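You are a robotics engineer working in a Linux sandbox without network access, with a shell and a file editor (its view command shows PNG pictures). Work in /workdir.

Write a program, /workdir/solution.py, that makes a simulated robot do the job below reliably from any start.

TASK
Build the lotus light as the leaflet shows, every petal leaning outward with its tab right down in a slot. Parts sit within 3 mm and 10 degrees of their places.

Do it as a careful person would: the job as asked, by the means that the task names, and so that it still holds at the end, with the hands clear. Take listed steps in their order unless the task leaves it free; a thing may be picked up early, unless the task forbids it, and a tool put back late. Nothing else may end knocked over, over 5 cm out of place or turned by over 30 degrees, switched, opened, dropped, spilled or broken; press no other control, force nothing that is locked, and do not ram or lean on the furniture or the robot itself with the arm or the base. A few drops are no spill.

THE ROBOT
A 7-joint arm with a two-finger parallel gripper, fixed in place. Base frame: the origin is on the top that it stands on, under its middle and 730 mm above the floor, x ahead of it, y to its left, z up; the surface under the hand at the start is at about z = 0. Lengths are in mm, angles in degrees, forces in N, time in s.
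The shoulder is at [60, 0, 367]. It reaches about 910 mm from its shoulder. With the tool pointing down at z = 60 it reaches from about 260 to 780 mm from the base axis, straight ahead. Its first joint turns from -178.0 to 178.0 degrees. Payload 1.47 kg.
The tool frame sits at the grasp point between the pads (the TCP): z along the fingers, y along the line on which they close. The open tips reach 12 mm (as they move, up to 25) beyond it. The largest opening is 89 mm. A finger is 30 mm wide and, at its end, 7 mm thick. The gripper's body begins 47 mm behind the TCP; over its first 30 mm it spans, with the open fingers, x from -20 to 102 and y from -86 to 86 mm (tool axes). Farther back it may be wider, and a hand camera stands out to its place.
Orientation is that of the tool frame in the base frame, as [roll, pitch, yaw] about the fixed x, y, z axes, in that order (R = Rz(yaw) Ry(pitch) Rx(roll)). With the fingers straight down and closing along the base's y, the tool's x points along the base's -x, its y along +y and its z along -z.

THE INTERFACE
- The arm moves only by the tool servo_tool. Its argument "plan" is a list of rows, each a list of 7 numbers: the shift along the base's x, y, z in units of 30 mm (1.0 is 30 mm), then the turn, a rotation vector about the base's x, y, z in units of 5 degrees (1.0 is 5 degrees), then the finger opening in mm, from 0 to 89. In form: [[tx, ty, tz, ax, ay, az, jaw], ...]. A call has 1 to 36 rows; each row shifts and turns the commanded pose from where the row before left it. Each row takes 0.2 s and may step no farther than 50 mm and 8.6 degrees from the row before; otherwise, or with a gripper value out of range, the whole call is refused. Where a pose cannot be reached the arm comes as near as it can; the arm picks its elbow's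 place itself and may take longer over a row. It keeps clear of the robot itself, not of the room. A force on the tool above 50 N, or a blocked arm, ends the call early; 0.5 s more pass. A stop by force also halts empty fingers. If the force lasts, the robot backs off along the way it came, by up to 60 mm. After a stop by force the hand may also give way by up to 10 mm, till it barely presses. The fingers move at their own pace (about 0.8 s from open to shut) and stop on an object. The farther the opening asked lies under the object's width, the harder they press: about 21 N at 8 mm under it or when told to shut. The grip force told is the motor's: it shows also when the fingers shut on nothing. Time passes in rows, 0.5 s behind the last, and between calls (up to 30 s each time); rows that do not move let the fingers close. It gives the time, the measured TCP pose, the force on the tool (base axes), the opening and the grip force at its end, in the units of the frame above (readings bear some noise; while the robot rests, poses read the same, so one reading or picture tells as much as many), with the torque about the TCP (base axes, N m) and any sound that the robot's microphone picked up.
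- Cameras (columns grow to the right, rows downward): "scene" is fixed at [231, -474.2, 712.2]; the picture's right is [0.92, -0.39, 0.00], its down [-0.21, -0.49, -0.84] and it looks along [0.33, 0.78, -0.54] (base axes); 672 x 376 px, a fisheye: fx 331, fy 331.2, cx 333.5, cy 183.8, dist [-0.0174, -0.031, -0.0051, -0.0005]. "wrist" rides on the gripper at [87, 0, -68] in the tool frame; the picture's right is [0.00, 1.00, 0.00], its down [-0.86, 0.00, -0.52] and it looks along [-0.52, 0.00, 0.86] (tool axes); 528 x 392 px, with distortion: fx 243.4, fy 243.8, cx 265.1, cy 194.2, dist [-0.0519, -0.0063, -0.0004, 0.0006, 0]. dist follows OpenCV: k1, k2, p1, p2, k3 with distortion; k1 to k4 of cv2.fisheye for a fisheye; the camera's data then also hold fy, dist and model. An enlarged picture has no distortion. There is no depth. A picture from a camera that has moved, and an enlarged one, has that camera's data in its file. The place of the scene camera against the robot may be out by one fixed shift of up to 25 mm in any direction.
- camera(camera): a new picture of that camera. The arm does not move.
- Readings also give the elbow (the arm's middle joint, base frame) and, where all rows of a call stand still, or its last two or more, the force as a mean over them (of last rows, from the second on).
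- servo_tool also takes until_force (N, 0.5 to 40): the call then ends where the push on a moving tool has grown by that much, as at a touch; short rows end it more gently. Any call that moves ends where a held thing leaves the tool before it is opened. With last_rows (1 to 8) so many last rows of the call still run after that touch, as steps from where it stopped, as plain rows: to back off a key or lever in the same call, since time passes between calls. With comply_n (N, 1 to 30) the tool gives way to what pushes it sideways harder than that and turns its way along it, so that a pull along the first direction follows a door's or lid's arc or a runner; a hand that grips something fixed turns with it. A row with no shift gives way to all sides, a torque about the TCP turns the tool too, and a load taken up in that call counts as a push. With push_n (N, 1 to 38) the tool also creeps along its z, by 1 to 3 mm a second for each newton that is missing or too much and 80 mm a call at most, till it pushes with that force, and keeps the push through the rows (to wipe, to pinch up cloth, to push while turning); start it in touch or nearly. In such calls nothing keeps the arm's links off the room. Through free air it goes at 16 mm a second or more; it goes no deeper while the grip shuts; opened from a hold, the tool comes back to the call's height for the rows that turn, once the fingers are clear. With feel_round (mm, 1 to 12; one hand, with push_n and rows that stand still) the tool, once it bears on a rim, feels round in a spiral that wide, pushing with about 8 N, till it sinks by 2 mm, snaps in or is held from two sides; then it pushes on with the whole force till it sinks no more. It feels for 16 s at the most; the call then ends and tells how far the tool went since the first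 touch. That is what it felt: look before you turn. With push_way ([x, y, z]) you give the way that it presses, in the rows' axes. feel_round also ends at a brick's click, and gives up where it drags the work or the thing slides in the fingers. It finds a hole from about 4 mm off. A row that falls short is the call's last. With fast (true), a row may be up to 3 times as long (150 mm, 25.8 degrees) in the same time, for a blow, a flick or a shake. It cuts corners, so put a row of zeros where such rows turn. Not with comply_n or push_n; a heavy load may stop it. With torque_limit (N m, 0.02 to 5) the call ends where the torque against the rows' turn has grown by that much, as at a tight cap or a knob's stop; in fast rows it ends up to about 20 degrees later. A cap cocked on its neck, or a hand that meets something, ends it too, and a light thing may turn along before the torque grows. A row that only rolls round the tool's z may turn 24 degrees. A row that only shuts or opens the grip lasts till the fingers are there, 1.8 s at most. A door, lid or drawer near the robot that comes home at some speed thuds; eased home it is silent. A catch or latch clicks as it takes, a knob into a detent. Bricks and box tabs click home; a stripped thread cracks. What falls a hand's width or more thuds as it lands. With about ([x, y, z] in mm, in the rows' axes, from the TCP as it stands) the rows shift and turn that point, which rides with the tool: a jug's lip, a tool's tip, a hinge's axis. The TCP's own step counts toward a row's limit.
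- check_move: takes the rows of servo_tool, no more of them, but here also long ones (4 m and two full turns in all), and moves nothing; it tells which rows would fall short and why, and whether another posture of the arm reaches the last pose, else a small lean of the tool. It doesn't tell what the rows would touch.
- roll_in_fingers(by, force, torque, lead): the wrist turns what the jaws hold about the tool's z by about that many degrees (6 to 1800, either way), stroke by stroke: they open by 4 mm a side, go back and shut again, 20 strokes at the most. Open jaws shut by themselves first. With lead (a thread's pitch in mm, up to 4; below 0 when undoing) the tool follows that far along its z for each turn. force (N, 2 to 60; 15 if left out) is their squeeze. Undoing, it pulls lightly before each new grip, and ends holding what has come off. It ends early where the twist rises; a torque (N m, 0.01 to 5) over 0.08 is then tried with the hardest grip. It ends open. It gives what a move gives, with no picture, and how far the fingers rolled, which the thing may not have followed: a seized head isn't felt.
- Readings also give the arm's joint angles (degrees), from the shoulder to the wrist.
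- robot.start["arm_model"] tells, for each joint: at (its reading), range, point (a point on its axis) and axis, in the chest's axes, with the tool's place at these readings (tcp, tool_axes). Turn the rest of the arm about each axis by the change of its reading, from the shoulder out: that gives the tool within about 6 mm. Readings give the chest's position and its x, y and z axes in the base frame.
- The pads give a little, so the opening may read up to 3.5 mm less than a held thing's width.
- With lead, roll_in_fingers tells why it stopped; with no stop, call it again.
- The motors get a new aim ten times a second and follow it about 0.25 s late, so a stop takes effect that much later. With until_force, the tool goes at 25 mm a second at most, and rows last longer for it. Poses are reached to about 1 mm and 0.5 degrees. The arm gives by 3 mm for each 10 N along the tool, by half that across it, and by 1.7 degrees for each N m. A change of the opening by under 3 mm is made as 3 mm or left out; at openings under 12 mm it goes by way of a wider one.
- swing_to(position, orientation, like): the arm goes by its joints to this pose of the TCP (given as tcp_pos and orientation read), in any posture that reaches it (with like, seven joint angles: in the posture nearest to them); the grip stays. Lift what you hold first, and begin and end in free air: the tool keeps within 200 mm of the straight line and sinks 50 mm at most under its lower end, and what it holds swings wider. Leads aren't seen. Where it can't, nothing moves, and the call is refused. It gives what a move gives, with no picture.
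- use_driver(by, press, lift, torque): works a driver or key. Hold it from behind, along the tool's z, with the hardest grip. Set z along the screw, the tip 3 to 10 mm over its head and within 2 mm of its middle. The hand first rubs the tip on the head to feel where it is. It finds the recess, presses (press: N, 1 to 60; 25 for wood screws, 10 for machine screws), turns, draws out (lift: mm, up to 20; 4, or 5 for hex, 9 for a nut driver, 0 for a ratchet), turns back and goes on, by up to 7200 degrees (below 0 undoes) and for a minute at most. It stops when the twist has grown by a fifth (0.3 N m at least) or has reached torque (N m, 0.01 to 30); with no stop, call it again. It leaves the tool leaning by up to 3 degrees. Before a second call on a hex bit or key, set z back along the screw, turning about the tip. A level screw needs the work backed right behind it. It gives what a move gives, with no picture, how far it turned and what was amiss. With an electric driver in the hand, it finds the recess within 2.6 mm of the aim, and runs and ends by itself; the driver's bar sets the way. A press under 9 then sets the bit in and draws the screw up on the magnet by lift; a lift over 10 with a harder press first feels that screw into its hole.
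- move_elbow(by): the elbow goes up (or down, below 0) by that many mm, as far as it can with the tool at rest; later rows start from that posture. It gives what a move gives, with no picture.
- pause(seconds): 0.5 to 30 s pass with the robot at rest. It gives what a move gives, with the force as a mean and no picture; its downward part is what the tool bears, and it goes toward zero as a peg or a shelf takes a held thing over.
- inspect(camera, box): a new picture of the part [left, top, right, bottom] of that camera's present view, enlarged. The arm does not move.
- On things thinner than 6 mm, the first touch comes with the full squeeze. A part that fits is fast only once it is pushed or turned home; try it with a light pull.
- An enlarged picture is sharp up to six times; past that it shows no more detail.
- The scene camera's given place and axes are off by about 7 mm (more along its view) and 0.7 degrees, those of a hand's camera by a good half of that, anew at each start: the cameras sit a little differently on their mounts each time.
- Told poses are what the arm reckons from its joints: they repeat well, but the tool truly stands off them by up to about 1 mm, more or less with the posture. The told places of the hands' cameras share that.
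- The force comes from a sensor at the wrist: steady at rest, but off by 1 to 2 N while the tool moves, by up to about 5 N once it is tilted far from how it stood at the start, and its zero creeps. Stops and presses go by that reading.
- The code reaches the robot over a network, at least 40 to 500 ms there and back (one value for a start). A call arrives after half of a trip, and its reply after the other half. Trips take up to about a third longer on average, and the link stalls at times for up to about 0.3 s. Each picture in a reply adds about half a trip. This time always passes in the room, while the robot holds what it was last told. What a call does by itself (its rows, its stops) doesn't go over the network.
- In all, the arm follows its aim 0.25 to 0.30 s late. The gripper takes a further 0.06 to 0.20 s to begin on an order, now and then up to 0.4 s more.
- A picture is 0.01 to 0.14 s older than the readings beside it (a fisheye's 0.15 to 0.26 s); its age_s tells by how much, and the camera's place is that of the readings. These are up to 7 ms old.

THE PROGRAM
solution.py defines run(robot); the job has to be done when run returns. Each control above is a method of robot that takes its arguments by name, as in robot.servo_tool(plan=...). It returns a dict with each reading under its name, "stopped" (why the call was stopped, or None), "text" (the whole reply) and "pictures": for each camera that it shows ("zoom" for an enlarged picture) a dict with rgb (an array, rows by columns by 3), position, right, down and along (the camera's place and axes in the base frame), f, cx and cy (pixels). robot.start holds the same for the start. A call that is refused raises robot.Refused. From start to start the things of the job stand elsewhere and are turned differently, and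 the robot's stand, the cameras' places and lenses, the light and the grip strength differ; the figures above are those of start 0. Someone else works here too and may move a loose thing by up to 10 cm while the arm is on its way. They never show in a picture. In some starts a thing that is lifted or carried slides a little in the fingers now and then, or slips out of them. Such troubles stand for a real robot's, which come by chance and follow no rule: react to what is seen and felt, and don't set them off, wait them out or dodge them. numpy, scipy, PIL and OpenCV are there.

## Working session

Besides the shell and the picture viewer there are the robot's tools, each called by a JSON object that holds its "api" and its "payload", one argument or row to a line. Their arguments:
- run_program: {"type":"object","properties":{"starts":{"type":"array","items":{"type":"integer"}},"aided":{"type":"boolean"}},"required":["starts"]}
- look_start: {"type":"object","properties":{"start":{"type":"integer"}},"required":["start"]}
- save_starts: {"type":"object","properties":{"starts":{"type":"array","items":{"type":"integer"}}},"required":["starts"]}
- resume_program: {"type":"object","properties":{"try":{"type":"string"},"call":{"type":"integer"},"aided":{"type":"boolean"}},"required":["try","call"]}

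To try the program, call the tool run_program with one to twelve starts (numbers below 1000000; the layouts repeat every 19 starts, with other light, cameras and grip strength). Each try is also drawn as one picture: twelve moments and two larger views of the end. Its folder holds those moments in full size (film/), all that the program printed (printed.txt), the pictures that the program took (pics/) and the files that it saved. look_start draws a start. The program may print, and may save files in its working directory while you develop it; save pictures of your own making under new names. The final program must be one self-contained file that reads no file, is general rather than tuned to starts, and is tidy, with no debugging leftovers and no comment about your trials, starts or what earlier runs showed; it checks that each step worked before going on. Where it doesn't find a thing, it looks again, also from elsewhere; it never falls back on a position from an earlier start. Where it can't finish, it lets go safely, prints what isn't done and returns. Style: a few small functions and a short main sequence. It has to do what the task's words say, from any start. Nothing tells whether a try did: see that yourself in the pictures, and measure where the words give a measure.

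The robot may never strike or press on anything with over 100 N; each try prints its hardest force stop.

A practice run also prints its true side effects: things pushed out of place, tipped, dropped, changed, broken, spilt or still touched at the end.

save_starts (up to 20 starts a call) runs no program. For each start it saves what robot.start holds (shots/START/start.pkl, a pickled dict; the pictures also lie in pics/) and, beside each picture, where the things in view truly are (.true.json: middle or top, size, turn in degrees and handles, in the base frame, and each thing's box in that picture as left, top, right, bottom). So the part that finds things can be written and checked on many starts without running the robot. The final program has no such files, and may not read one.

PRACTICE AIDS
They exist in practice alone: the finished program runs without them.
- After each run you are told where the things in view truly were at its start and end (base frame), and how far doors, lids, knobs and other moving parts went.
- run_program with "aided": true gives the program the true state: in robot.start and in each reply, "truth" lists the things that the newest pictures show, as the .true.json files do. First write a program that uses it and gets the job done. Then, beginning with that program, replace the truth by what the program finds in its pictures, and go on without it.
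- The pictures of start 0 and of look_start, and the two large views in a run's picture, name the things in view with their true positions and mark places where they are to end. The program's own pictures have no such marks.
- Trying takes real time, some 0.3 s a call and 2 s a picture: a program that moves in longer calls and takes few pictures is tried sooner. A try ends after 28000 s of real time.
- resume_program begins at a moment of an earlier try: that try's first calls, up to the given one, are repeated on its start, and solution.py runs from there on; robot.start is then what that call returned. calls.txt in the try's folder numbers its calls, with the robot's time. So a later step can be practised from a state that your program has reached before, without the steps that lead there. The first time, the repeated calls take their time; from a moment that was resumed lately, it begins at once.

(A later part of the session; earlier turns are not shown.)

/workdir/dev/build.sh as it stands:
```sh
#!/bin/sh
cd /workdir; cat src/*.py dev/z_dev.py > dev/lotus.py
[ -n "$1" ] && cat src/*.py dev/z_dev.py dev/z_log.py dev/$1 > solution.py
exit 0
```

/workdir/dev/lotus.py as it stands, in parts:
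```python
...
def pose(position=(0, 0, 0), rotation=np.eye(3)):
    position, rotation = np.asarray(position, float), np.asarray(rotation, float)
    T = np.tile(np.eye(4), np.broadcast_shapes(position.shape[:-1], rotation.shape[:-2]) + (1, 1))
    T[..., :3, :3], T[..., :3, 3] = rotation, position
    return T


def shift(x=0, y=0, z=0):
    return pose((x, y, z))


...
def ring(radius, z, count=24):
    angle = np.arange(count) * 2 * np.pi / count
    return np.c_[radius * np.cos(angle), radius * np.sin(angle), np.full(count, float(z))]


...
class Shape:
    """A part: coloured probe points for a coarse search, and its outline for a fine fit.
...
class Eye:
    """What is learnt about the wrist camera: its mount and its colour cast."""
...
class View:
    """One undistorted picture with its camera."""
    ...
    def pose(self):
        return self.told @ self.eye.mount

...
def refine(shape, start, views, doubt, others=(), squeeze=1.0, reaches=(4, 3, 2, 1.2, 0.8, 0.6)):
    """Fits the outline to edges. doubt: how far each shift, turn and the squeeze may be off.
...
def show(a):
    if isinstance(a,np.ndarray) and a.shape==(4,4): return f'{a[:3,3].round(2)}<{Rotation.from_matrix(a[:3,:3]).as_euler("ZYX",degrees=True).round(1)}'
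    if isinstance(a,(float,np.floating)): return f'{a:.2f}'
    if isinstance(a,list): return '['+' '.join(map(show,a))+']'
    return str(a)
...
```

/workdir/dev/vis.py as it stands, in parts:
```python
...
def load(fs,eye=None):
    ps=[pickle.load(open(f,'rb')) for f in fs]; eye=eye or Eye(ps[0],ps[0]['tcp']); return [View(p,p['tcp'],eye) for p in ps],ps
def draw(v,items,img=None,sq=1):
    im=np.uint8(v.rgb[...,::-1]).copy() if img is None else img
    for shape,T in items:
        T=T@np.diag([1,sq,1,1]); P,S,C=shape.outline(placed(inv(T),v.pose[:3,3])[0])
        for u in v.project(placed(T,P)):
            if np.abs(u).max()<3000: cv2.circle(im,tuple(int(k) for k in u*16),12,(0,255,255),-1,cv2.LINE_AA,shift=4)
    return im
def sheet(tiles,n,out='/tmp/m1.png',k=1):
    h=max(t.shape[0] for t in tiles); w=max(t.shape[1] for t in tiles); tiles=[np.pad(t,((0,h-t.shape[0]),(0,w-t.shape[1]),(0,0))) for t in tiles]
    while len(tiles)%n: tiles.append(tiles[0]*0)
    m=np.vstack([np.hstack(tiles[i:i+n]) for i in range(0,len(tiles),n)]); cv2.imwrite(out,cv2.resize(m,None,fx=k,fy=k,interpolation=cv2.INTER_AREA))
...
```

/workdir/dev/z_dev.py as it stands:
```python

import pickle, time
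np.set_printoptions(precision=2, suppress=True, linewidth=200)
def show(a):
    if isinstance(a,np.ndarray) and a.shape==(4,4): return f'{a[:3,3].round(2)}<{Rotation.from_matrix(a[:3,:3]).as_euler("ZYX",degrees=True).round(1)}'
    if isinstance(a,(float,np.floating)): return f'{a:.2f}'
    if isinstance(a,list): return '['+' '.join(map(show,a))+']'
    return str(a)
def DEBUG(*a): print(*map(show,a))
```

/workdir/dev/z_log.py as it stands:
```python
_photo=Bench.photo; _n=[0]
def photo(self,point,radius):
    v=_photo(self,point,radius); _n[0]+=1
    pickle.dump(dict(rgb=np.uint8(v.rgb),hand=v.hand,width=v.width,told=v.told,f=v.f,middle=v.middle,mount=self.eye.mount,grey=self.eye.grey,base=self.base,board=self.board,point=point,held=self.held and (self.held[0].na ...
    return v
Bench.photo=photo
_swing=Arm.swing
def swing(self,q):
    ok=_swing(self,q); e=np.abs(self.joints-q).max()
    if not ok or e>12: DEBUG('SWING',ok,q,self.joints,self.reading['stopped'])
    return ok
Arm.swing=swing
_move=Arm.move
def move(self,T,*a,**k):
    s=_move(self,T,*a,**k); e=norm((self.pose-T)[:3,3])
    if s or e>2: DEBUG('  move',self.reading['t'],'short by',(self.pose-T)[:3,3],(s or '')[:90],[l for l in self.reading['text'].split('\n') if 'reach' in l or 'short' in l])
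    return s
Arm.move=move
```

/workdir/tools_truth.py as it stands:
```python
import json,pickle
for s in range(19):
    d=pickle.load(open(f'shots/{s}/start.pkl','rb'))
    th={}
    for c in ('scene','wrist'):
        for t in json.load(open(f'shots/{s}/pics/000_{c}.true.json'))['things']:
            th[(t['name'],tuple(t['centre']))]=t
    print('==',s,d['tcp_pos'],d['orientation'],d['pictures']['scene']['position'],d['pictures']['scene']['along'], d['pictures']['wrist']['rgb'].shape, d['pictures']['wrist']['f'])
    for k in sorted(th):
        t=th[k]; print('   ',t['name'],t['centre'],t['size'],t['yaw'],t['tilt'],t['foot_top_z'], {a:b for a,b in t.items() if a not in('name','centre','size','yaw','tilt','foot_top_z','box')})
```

View /tmp/m1.png

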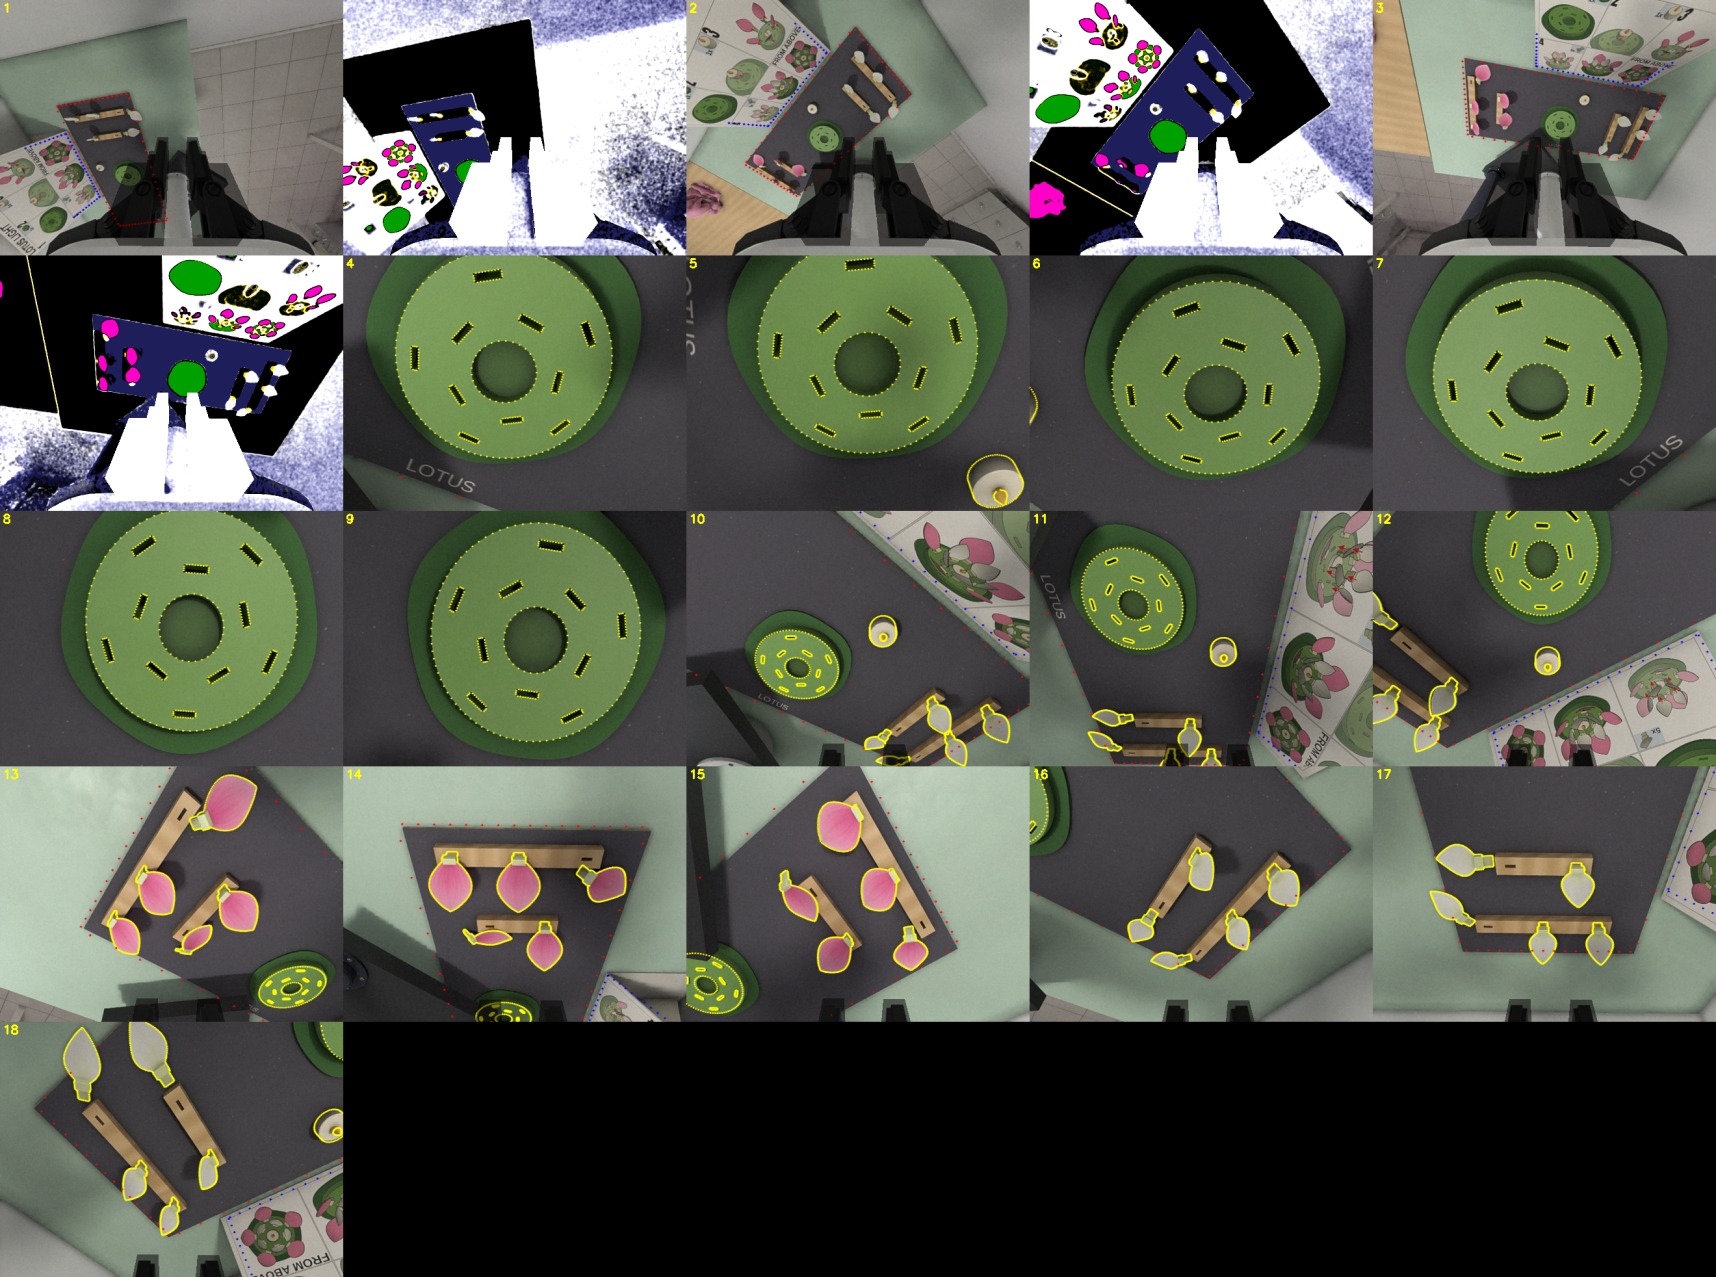

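```bash
cd /workdir; python -c "
import cv2,numpy as np,pickle
ims=[cv2.imread(f'runs/007_start9/t{i}.png') for i in range(4)]
cv2.imwrite('/tmp/m1.png',np.vstack([np.hstack(ims[:2]),np.hstack(ims[2:])]))
d=pickle.load(open('runs/007_start9/t0.pkl','rb')); print({k:(v if k!='rgb' else v.shape) for k,v in d.items()})
"; grep -n "tea light" -r shots/9/pics/*.true.json | head -3; python tools_truth.py | grep -A14 "== 9 "; cat runs/007_start9/printed.txt | head -40
```

```text
{'position': array([ 337.4, -119.7,  190.8]), 'right': array([ 0.0016,  1.    , -0.0034]), 'down': array([8.554e-01, 4.000e-04, 5.181e-01]), 'along': array([ 0.518 , -0.0038, -0.8554]), 'f': 1455.1, 'cx': 264.5, 'cy': 251.5, 'age_s': 0.039, 'rgb': (393, 528, 3), 'tcp': array([ 423.6, -120.3,  123. ]), 'R': array([[-1.00000000e+00, -1.22463934e-16,  4.27481508e-19],
       [-1.22464680e-16,  9.99993908e-01, -3.49065142e-03],
       [ 0.00000000e+00, -3.49065142e-03, -9.99993908e-01]]), 'width': 88.8, 'joints': [-20.8, 8.3, 2.4, 147.3, -1.4, 24.4, 162.9], 'truth': None}
shots/9/pics/000_scene.true.json:1:{"time_s": 0.0, "things": [{"name": "electric tea light", "centre": [440.0, -120.0, 25.0], "size": [38.0, 38.0, 37.0], "yaw": -164.0, "tilt": 0, "foot_top_z": [6.0, 43.0], "box": [457, 160, 471, 173]}, {"name": "pink lotus petal", "centre": [224.0, 247.0, 40.0], "size": [52.0, 56.0, 66.0], "yaw": -90.0, "tilt": 2, "foot_top_z": [6.0, 75.0], "box": [492, 282, 519, 314]}, {"name": "pink lotus petal", "centre": [314.0, 247.0, 40.0], "size": [52.0, 56.0, 66.0], "yaw": -90.0, "tilt": 2, "foot_top_z": [6.0, 75.0], "box": [458, 266, 485, 299]}, {"name": "pink lotus petal", "centre": [404.0, 247.0, 40.0], "size": [52.0, 56.0, 66.0], "yaw": -90.0, "tilt": 2, "foot_top_z": [6.0, 75.0], "box": [423, 251, 449, 281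]}, {"name": "pink lotus petal", "centre": [269.0, 137.0, 40.0], "size": [52.0, 56.0, 66.0], "yaw": -90.0, "tilt": 2, "foot_top_z": [6.0, 75.0], "box": [490, 237, 513, 267]}, {"name": "pink lotus petal", "centre": [359.0, 137.0, 40.0], "size": [52.0, 56.0, 66.0], "yaw": -90.0, "tilt": 2, "foot_top_z": [6.0, 75.0], "box": [457, 222, 481, 252]}, {"name": "white lotus petal", "centre": [224.0, -440.0, 45.0], "size": [26.0, 42.0, 75.0], "yaw": -90.0, "tilt": 2, "foot_top_z": [7.0, 83.0], "box": [533, 120, 545, 138]}, {"name": "white lotus petal", "centre": [314.0, -440.0, 45.0], "size": [26.0, 42.0, 75.0], "yaw": -90.0, "tilt": 2, "foot_top_z": [7.0, 83.0], "box": [512, 109, 524, 129]}, {"name": "white lotus petal", "centre": [404.0, -440.0, 45.0], "size": [26.0, 42.0, 75.0], "yaw": -90.0, "tilt": 2, "foot_top_z": [7.0, 83.0], "box": [490, 100, 502, 119]}, {"name": "white lotus petal", "centre": [269.0, -340.0, 45.0], "size": [26.0, 42.0, 75.0], "yaw": -90.0, "tilt": 2, "foot_top_z": [7.0, 83.0], "box": [520, 128, 532, 148]}, {"name": "white lotus petal", "centre": [359.0, -340.0, 45.0], "size": [26.0, 42.0, 75.0], "yaw": -90.0, "tilt": 2, "foot_top_z": [7.0, 83.0], "box": [497, 119, 509, 138]}, {"name": "lotus base", "centre": [289.0, -100.0, 16.0], "size": [165.0, 165.0, 20.0], "yaw": -90.0, "tilt": 0, "foot_top_z": [6.0, 26.0], "box": [480, 171, 531, 218]}, {"name": "lotus project board", "centre": [324.0, -100.0, 11.0], "size": [800.0, 320.0, 22.0], "yaw": -90.0, "tilt": 0, "foot_top_z": [0.0, 22.0], "box": [387, 98, 546, 349]}, {"name": "lotus leaflet", "centre": [589.0, -100.0, 133.0], "size": [420.0, 193.0, 265.0], "yaw": -90.0, "tilt": 0, "foot_top_z": [0.0, 265.0], "box": [353, 43, 463, 218]}]}
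shots/9/pics/000_wrist.true.json:1:{"time_s": 0.0, "things": [{"name": "electric tea light", "centre": [440.0, -120.0, 25.0], "size": [38.0, 38.0, 37.0], "yaw": -164.0, "tilt": 0, "foot_top_z": [6.0, 43.0], "box": [333, 194, 358, 219]}, {"name": "pink lotus petal", "centre": [224.0, 247.0, 40.0], "size": [52.0, 56.0, 66.0], "yaw": -90.0, "tilt": 2, "foot_top_z": [6.0, 75.0]}, {"name": "pink lotus petal", "centre": [314.0, 247.0, 40.0], "size": [52.0, 56.0, 66.0], "yaw": -90.0, "tilt": 2, "foot_top_z": [6.0, 75.0]}, {"name": "pink lotus petal", "centre": [404.0, 247.0, 40.0], "size": [52.0, 56.0, 66.0], "yaw": -90.0, "tilt": 2, "foot_top_z": [6.0, 75.0], "box": [551, 185, 565, 212]}, {"name": "pink lotus petal", "centre": [269.0, 137.0, 40.0], "size": [52.0, 56.0, 66.0], "yaw": -90.0, "tilt": 2, "foot_top_z": [6.0, 75.0], "box": [536, 93, 560, 136]}, {"name": "pink lotus petal", "centre": [359.0, 137.0, 40.0], "size": [52.0, 56.0, 66.0], "yaw": -90.0, "tilt": 2, "foot_top_z": [6.0, 75.0], "box": [512, 155, 531, 190]}, {"name": "white lotus petal", "centre": [224.0, -440.0, 45.0], "size": [26.0, 42.0, 75.0], "yaw": -90.0, "tilt": 2, "foot_top_z": [7.0, 83.0], "box": [80, 49, 134, 92]}, {"name": "white lotus petal", "centre": [314.0, -440.0, 45.0], "size": [26.0, 42.0, 75.0], "yaw": -90.0, "tilt": 2, "foot_top_z": [7.0, 83.0], "box": [107, 127, 149, 160]}, {"name": "white lotus petal", "centre": [404.0, -440.0, 45.0], "size": [26.0, 42.0, 75.0], "yaw": -90.0, "tilt": 2, "foot_top_z": [7.0, 83.0], "box": [127, 186, 162, 215]}, {"name": "white lotus petal", "centre": [269.0, -340.0, 45.0], "size": [26.0, 42.0, 75.0], "yaw": -90.0, "tilt": 2, "foot_top_z": [7.0, 83.0], "box": [178, 90, 214, 126]}, {"name": "white lotus petal", "centre": [359.0, -340.0, 45.0], "size": [26.0, 42.0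, 75.0], "yaw": -90.0, "tilt": 2, "foot_top_z": [7.0, 83.0], "box": [191, 159, 220, 188]}, {"name": "lotus base", "centre": [289.0, -100.0, 16.0], "size": [165.0, 165.0, 20.0], "yaw": -90.0, "tilt": 0, "foot_top_z": [6.0, 26.0], "box": [316, 47, 437, 169]}, {"name": "lotus project board", "centre": [324.0, -100.0, 11.0], "size": [800.0, 320.0, 22.0], "yaw": -90.0, "tilt": 0, "foot_top_z": [0.0, 22.0], "box": [65, 18, 564, 223]}, {"name": "lotus leaflet", "centre": [589.0, -100.0, 133.0], "size": [420.0, 193.0, 265.0], "yaw": -90.0, "tilt": 0, "foot_top_z": [0.0, 265.0], "box": [228, 223, 513, 390]}]}
== 9 [290.7, -257.4, 291.7] [-180.0, 0.0, 180.0] [411.3 631.6 704.7] [ 0.339  -0.5562 -0.7588] (392, 528, 3) 243.4
    electric tea light [440.0, -120.0, 25.0] [38.0, 38.0, 37.0] -164.0 0 [6.0, 43.0] {}
    lotus base [289.0, -100.0, 16.0] [165.0, 165.0, 20.0] -90.0 0 [6.0, 26.0] {}
    lotus leaflet [589.0, -100.0, 133.0] [420.0, 193.0, 265.0] -90.0 0 [0.0, 265.0] {}
    lotus project board [324.0, -100.0, 11.0] [800.0, 320.0, 22.0] -90.0 0 [0.0, 22.0] {}
    pink lotus petal [224.0, 247.0, 40.0] [52.0, 56.0, 66.0] -90.0 2 [6.0, 75.0] {}
    pink lotus petal [269.0, 137.0, 40.0] [52.0, 56.0, 66.0] -90.0 2 [6.0, 75.0] {}
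    pink lotus petal [314.0, 247.0, 40.0] [52.0, 56.0, 66.0] -90.0 2 [6.0, 75.0] {}
    pink lotus petal [359.0, 137.0, 40.0] [52.0, 56.0, 66.0] -90.0 2 [6.0, 75.0] {}
    pink lotus petal [404.0, 247.0, 40.0] [52.0, 56.0, 66.0] -90.0 2 [6.0, 75.0] {}
    white lotus petal [224.0, -440.0, 45.0] [26.0, 42.0, 75.0] -90.0 2 [7.0, 83.0] {}
    white lotus petal [269.0, -340.0, 45.0] [26.0, 42.0, 75.0] -90.0 2 [7.0, 83.0] {}
    white lotus petal [314.0, -440.0, 45.0] [26.0, 42.0, 75.0] -90.0 2 [7.0, 83.0] {}
    white lotus petal [359.0, -340.0, 45.0] [26.0, 42.0, 75.0] -90.0 2 [7.0, 83.0] {}
    white lotus petal [404.0, -440.0, 45.0] [26.0, 42.0, 75.0] -90.0 2 [7.0, 83.0] {}
swing 1.9 [-72.6 -59.8  54.3 169.9  50.2  66.  116.4] [ 1.6  1.7 -1.5  0.2 -1.7 -1.6  1.6] [ 0.  -0.2  0.1]
  down [ 1.8  1.7 -1.6  0.3 -1.7 -1.7  1.5] [-0.1 -0.2 58.1] ["out of reach, approached as far as the arm can: row 1 (row 1: the arm would meet the robot's body; short by 29.0 mm and 0.0 degrees)"]
swing 7.2 [-38.   -6.3  21.8 145.1  -5.2  64.9 166.4] [ 0.5  0.2 -0.5 -0.2 -0.   0.1  0.1] [ 0.6  0.1 -0.1]
  down [  0.4   9.8  -0.9   2.   -4.7 -10.6   4.7] [-0.4  0.3  0.4] []
swing 13.8 [ -5.6 -30.8 -13.6 166.6 -21.4  49.5 127.7] [ 0.7  0.1 -0.5 -0.  -0.5  0.2  0.6] [-0.4  0.4 -0.7]
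  down [ -1.4  12.7  -1.3   2.6  -3.8 -15.3   3.1] [ 0.5 -0.6  1. ] []
swing 20.8 [ -7.1 -31.9 -24.1 166.9 -18.1  44.2  65.2] [-1.   0.   0.9  0.1  1.1 -0.1 -1.1] [-0.1  0.3  0.1]
  down [  0.2  14.6  -1.5   2.8   1.1 -16.9  -1.5] [-0.5 -0.1  0.1] []
swing 29.3 [ -76.   -24.8   38.8  157.9 -145.1  -31.2  143.6] [-2.6 -1.1  1.4  0.4  2.3 -0.9 -3. ] [-0.3 -0.5  0.3]
  down [-4.7 12.2  5.6  3.6  4.9 15.  -6.8] [-0.5  0.7 -0.7] []
swing 40.3 [  8.2 -49.6 -48.5 172.3 -37.5  46.3 -33.1] [-1.3  0.4  1.4  0.4  1.1 -0.7 -0.9] [-0.  -0.4  0.2]
  down [  3.8  18.4  -9.1   2.5  -2.7 -20.5  -2.1] [ 0.1  0.2 -0.4] []
swing 47.1 [ -7.2 -35.8 -13.1 170.5 -10.8  45.1 -90.3] [ 0.5 -0.2 -0.7  0.2 -0.6 -0.   0.5] [-0.4  0.2 -0.5]
  down [  1.3  14.6  -3.    3.1  -1.7 -17.7   0.5] [-0.2  0.2  0. ] []
swing 56.4 [ 22.5 -18.  -22.7 157.2 154.5 -35.8  70.7] [ 0.9 -0.1 -0.8 -0.1 -0.2 -0.3  0.5] [-0.2  0.   0.4]
  down [ 0.1 13.3  1.   3.3 -4.1 16.1  7.4] [ 0.1  0.2 -0.5] []
refused [ 252. -100.  139.] it found no way there; nothing moved
refused [289. -37. 127.] it found no way there; nothing moved
swing 67.7 [ 2.620e+01 -1.830e+01 -1.000e-01  1.588e+02 -1.000e-01  3.950e+01
 -1.539e+02] [ 2.8 -0.  -2.8  0.  -1.5 -0.   1.3] [-0.2  0.4 -0.3]
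  down [  3.    8.5  -3.2   1.9  -1.2 -10.2   1. ] [-0.1 -0.4  0.7] []
swing 73.7 [  16.4    7.8    1.7  128.8    8.    67.5 -166.4] [ 1.3  0.  -1.3  0.   0.2 -0.  -0.1] [ 0.1  0.  -0.4]
  down [ 1.1  5.7 -0.9  1.7  0.6 -7.2 -1. ] [-0.3  0.  -0.1] []
swing 86.0 [ 2.320e+01 -1.840e+01  1.000e-01  1.589e+02  1.000e-01  3.950e+01
  1.583e+02] [-2.1  0.   2.3 -0.2  1.2  0.3 -1. ] [ 0.  -0.4  0.5]
  down [ -2.6   8.8   3.    1.8   1.2 -10.4  -0.8] [-0.1  0.7 -0.6] []
swing 93.5 [ 5.400e+00 -1.880e+01 -1.000e-01  1.605e+02  3.140e+01  4.080e+01
  7.090e+01] [ 0.7  0.  -0.6 -0.1 -0.5  0.   0.4] [0.2 0.1 0.2]
  down [  5.   12.6  -2.    0.6  12.5 -11.6 -12.1] [ 0.3 -0.2 -0.7] []
swing 100.8 [ 3.980e+01 -3.000e-01  1.000e-01  1.398e+02 -2.220e+01  5.910e+01
  1.445e+02] [-5.5  0.2  5.6 -0.1  0.   0.2  0.1] [0.1 0.5 0.6]
  down [-6.1  6.8  5.2  1.6 -3.1 -7.8  3.9] [-0.8 -0.3 -1.3] []
swing 108.1 [ 21.2 -12.9   0.5 153.9   0.2  39.   61.5] [ 0.5  0.2 -0.6 -0.1  0.   0.1  0.1] [-0.1  0.1 -0.7]
  down [ 0.3  7.9 -0.5  1.8  0.1 -9.7 -0.4] [ 0.3 -0.4  0.4] []
swing 114.5 [ 15.4  18.4   0.4 114.7   8.   76.   11.9] [-0.8  0.1  0.9  0.1 -0.2 -0.   0.1] [-0.3  0.4 -0.4]
  down [-0.8  7.6  1.1  1.7  0.1 -9.2 -0.9] [ 0.5 -0.1  0.6] []
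swing 120.9 [ 27.6   3.6   1.6 133.6  -4.9  57.4 -12.6] [-7.3  0.1  7.3  0.  -0.5  0.   0.5] [ 0.3 -0.3 -0.4]
  down [-0.5  6.9  0.4  1.9 -1.  -8.6  1.3] [-0.2  0.8  0.9] []
swing 127.0 [ 48.5  12.1   0.2 125.8 -23.5  71.5 -27.8] [-1.3 -0.3  1.3  0.3 -0.3 -0.3  0.1] [ 0.  -0.3  0. ]
  down [-1.6 10.2  1.1  0.4 -2.9 -9.2  4.9] [0.5 0.5 0.1] []
```

View /tmp/m1.png

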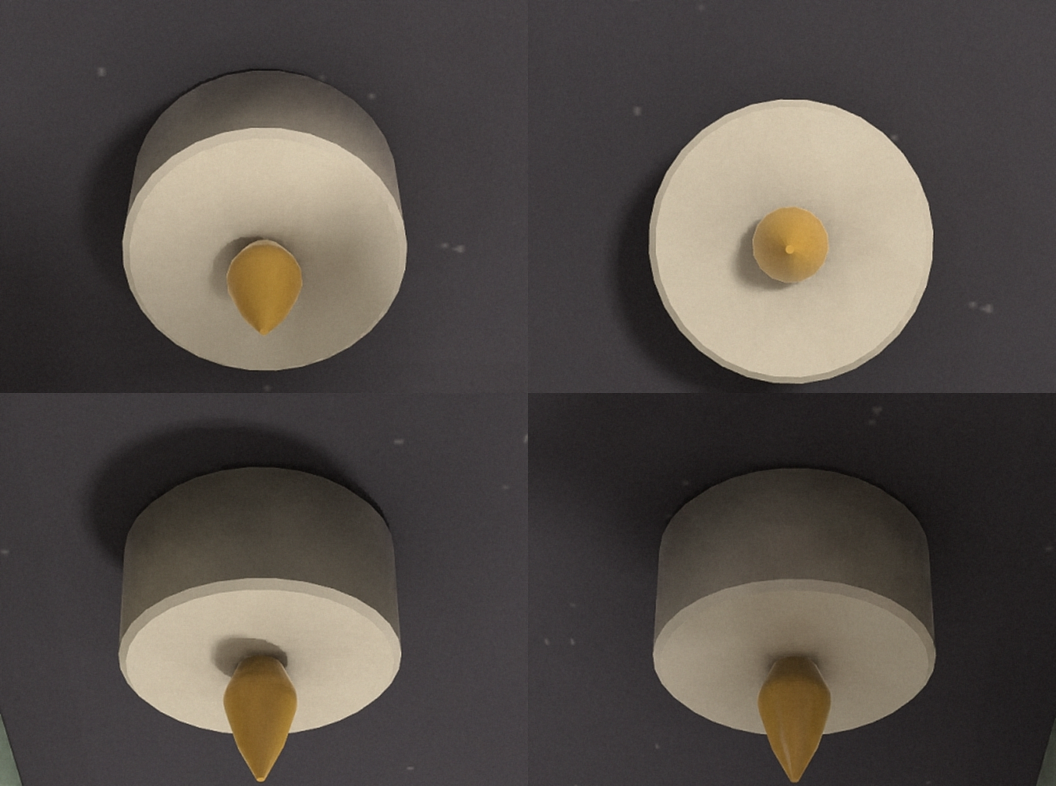

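```bash
cd /workdir; cat > dev/t4.py <<'E'
from vis import *
ps=[pickle.load(open(f'runs/007_start9/t{i}.pkl','rb')) for i in range(4)]
eye=Eye(ps[0],ps[0]['tcp']); eye.grey=np.array([.05,.08])
vs=[View(p,pose(p['tcp'],p['R']),p['width'],eye) for p in ps]
def make(top,fr,fz,r0,r2,z2):
    def lathe(*profile): return np.array([ring(radius, z) for radius, z in profile])
    return Shape([], [('cup', lathe((19, 0), (19, top-1.1))), ('cream', lathe((19, top-1), (18, top))),
                  ('flame', lathe((r0, top+.2), (fr, fz), (r2,z2), (0.6, 37)))],(0,0,16))
for args in [(17,4.8,24,3,3.2,31),(18,4.8,24,3,3.2,31),(19,4.8,24,3,3.2,31),(18,4.8,25,3,3.2,31),(18,4.8,23,3,3.2,31),(18,4.8,24,3,3.6,31)]:
    L=make(*args); out=[]
    for v in vs:
        T,q=refine(L,shift(440,-120,6),[v],(3,3,3,1,1,0.01)); out.append((T,q))
    print(args,[round(q,2) for T,q in out])
L=make(18,4.8,24,3,3.2,31); tiles=[]
for v in vs:
    T,q=refine(L,shift(440,-120,6),[v],(3,3,3,1,1,0.01)); print(show(T)); tiles.append(draw(v,[(L,T)]))
sheet(tiles,2)
E
cd dev; ./build.sh; cd ..; python dev/t4.py
```

```text
(17, 4.8, 24, 3, 3.2, 31) [np.float64(0.51), np.float64(0.71), np.float64(0.48), np.float64(0.48)]
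(18, 4.8, 24, 3, 3.2, 31) [np.float64(0.61), np.float64(0.71), np.float64(0.59), np.float64(0.59)]
(19, 4.8, 24, 3, 3.2, 31) [np.float64(0.66), np.float64(0.7), np.float64(0.61), np.float64(0.61)]
(18, 4.8, 25, 3, 3.2, 31) [np.float64(0.62), np.float64(0.71), np.float64(0.58), np.float64(0.57)]
(18, 4.8, 23, 3, 3.2, 31) [np.float64(0.61), np.float64(0.7), np.float64(0.59), np.float64(0.6)]
(18, 4.8, 24, 3, 3.6, 31) [np.float64(0.58), np.float64(0.71), np.float64(0.57), np.float64(0.56)]
[ 438.13 -120.48    8.49]<[ 0.  -1.7 -0.1]
[ 438.67 -120.45    9.25]<[-0.  -0.1  0.1]
[ 440.19 -122.31    7.8 ]<[-0.  -0.1  1.3]
[ 439.34 -117.76    8.05]<[-0.   0.1 -1.2]
```

View /tmp/m1.png

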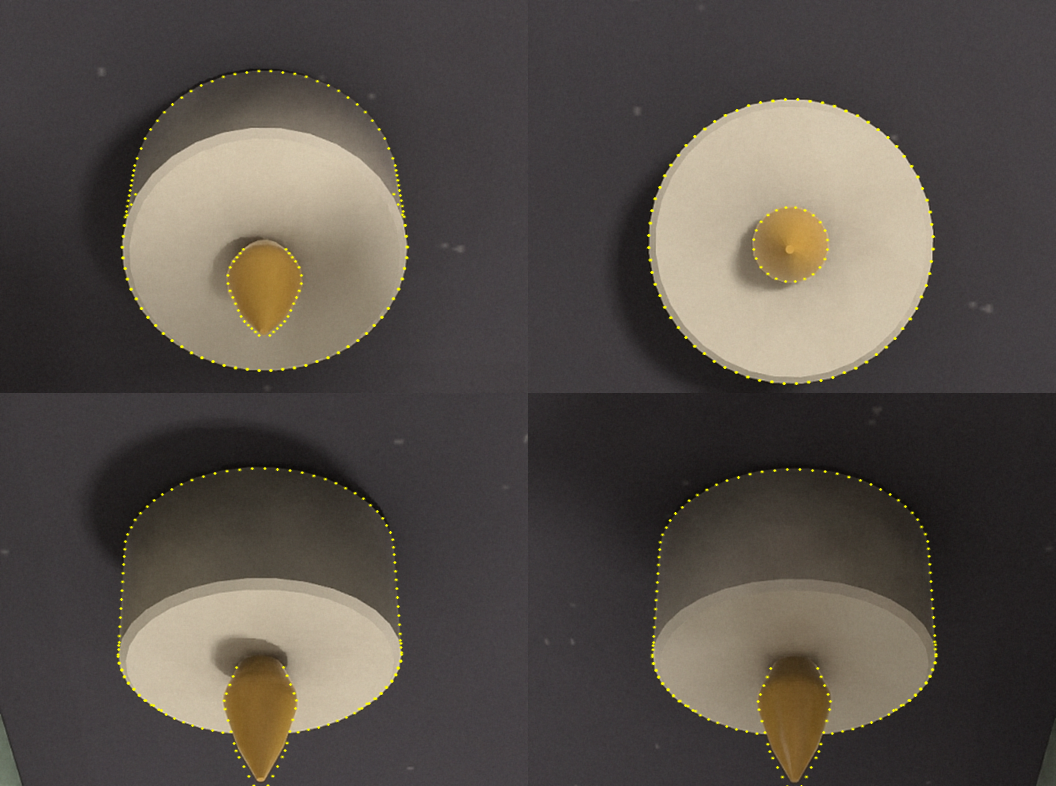

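```bash
cd /workdir; cat > dev/t4.py <<'E'
from vis import *
ps=[pickle.load(open(f'runs/007_start9/t{i}.pkl','rb')) for i in range(4)]
eye=Eye(ps[0],ps[0]['tcp']); eye.grey=np.array([.05,.08])
vs=[View(p,pose(p['tcp'],p['R']),p['width'],eye) for p in ps]
from scipy.optimize import minimize
def make(top,fr,fz,r0,r2,z2,bev):
    def lathe(*profile): return np.array([ring(radius, z) for radius, z in profile])
    return Shape([], [('cup', lathe((19-bev, 0),(19,bev+.01), (19, top-3))), ('cream', lathe((19, top-1), (18, top))),
                  ('flame', lathe((r0, top+.2), (fr, fz), (r2,z2), (0.6, 37)))],(0,0,16))
def f(args):
    L=make(*args); return -np.mean([refine(L,shift(440,-120,6),[v],(3,3,3,1,1,0.01))[1] for v in vs])
x=np.array([19,4.8,24.5,3,3.2,31,.5]); best=f(x)
for it in range(3):
  for i in range(7):
    for d in (1,-1):
      while 1:
        y=x.copy(); y[i]+=d*.25
        if y[6]<0: break
        s=f(y)
        if s<best-1e-3: x,best=y,s
        else: break
  print(x,best)
L=make(*x); tiles=[]
for v in vs:
    T,q=refine(L,shift(440,-120,6),[v],(3,3,3,1,1,0.01)); print(show(T),q); tiles.append(draw(v,[(L,T)]))
sheet(tiles,2)
E
python dev/t4.py
```

```text
[19.25  4.8  24.5   3.    3.2  30.75  0.5 ] -0.7446684272750914
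[19.25  5.05 24.5   3.    3.2  30.75  0.5 ] -0.7490449983702219
[19.25  5.05 24.5   3.    3.2  30.75  0.5 ] -0.7490449983702219
[ 438.4  -120.47    6.73]<[ 0.  -0.3 -0. ] 0.7568882279959682
[ 438.51 -120.39    8.07]<[0.  0.4 0.2] 0.7464404633797029
[ 440.19 -121.68    6.29]<[ 0.  -0.1 -0. ] 0.7488685665226317
[ 439.33 -118.37    6.54]<[0.  0.1 0.1] 0.7439827355825845
```

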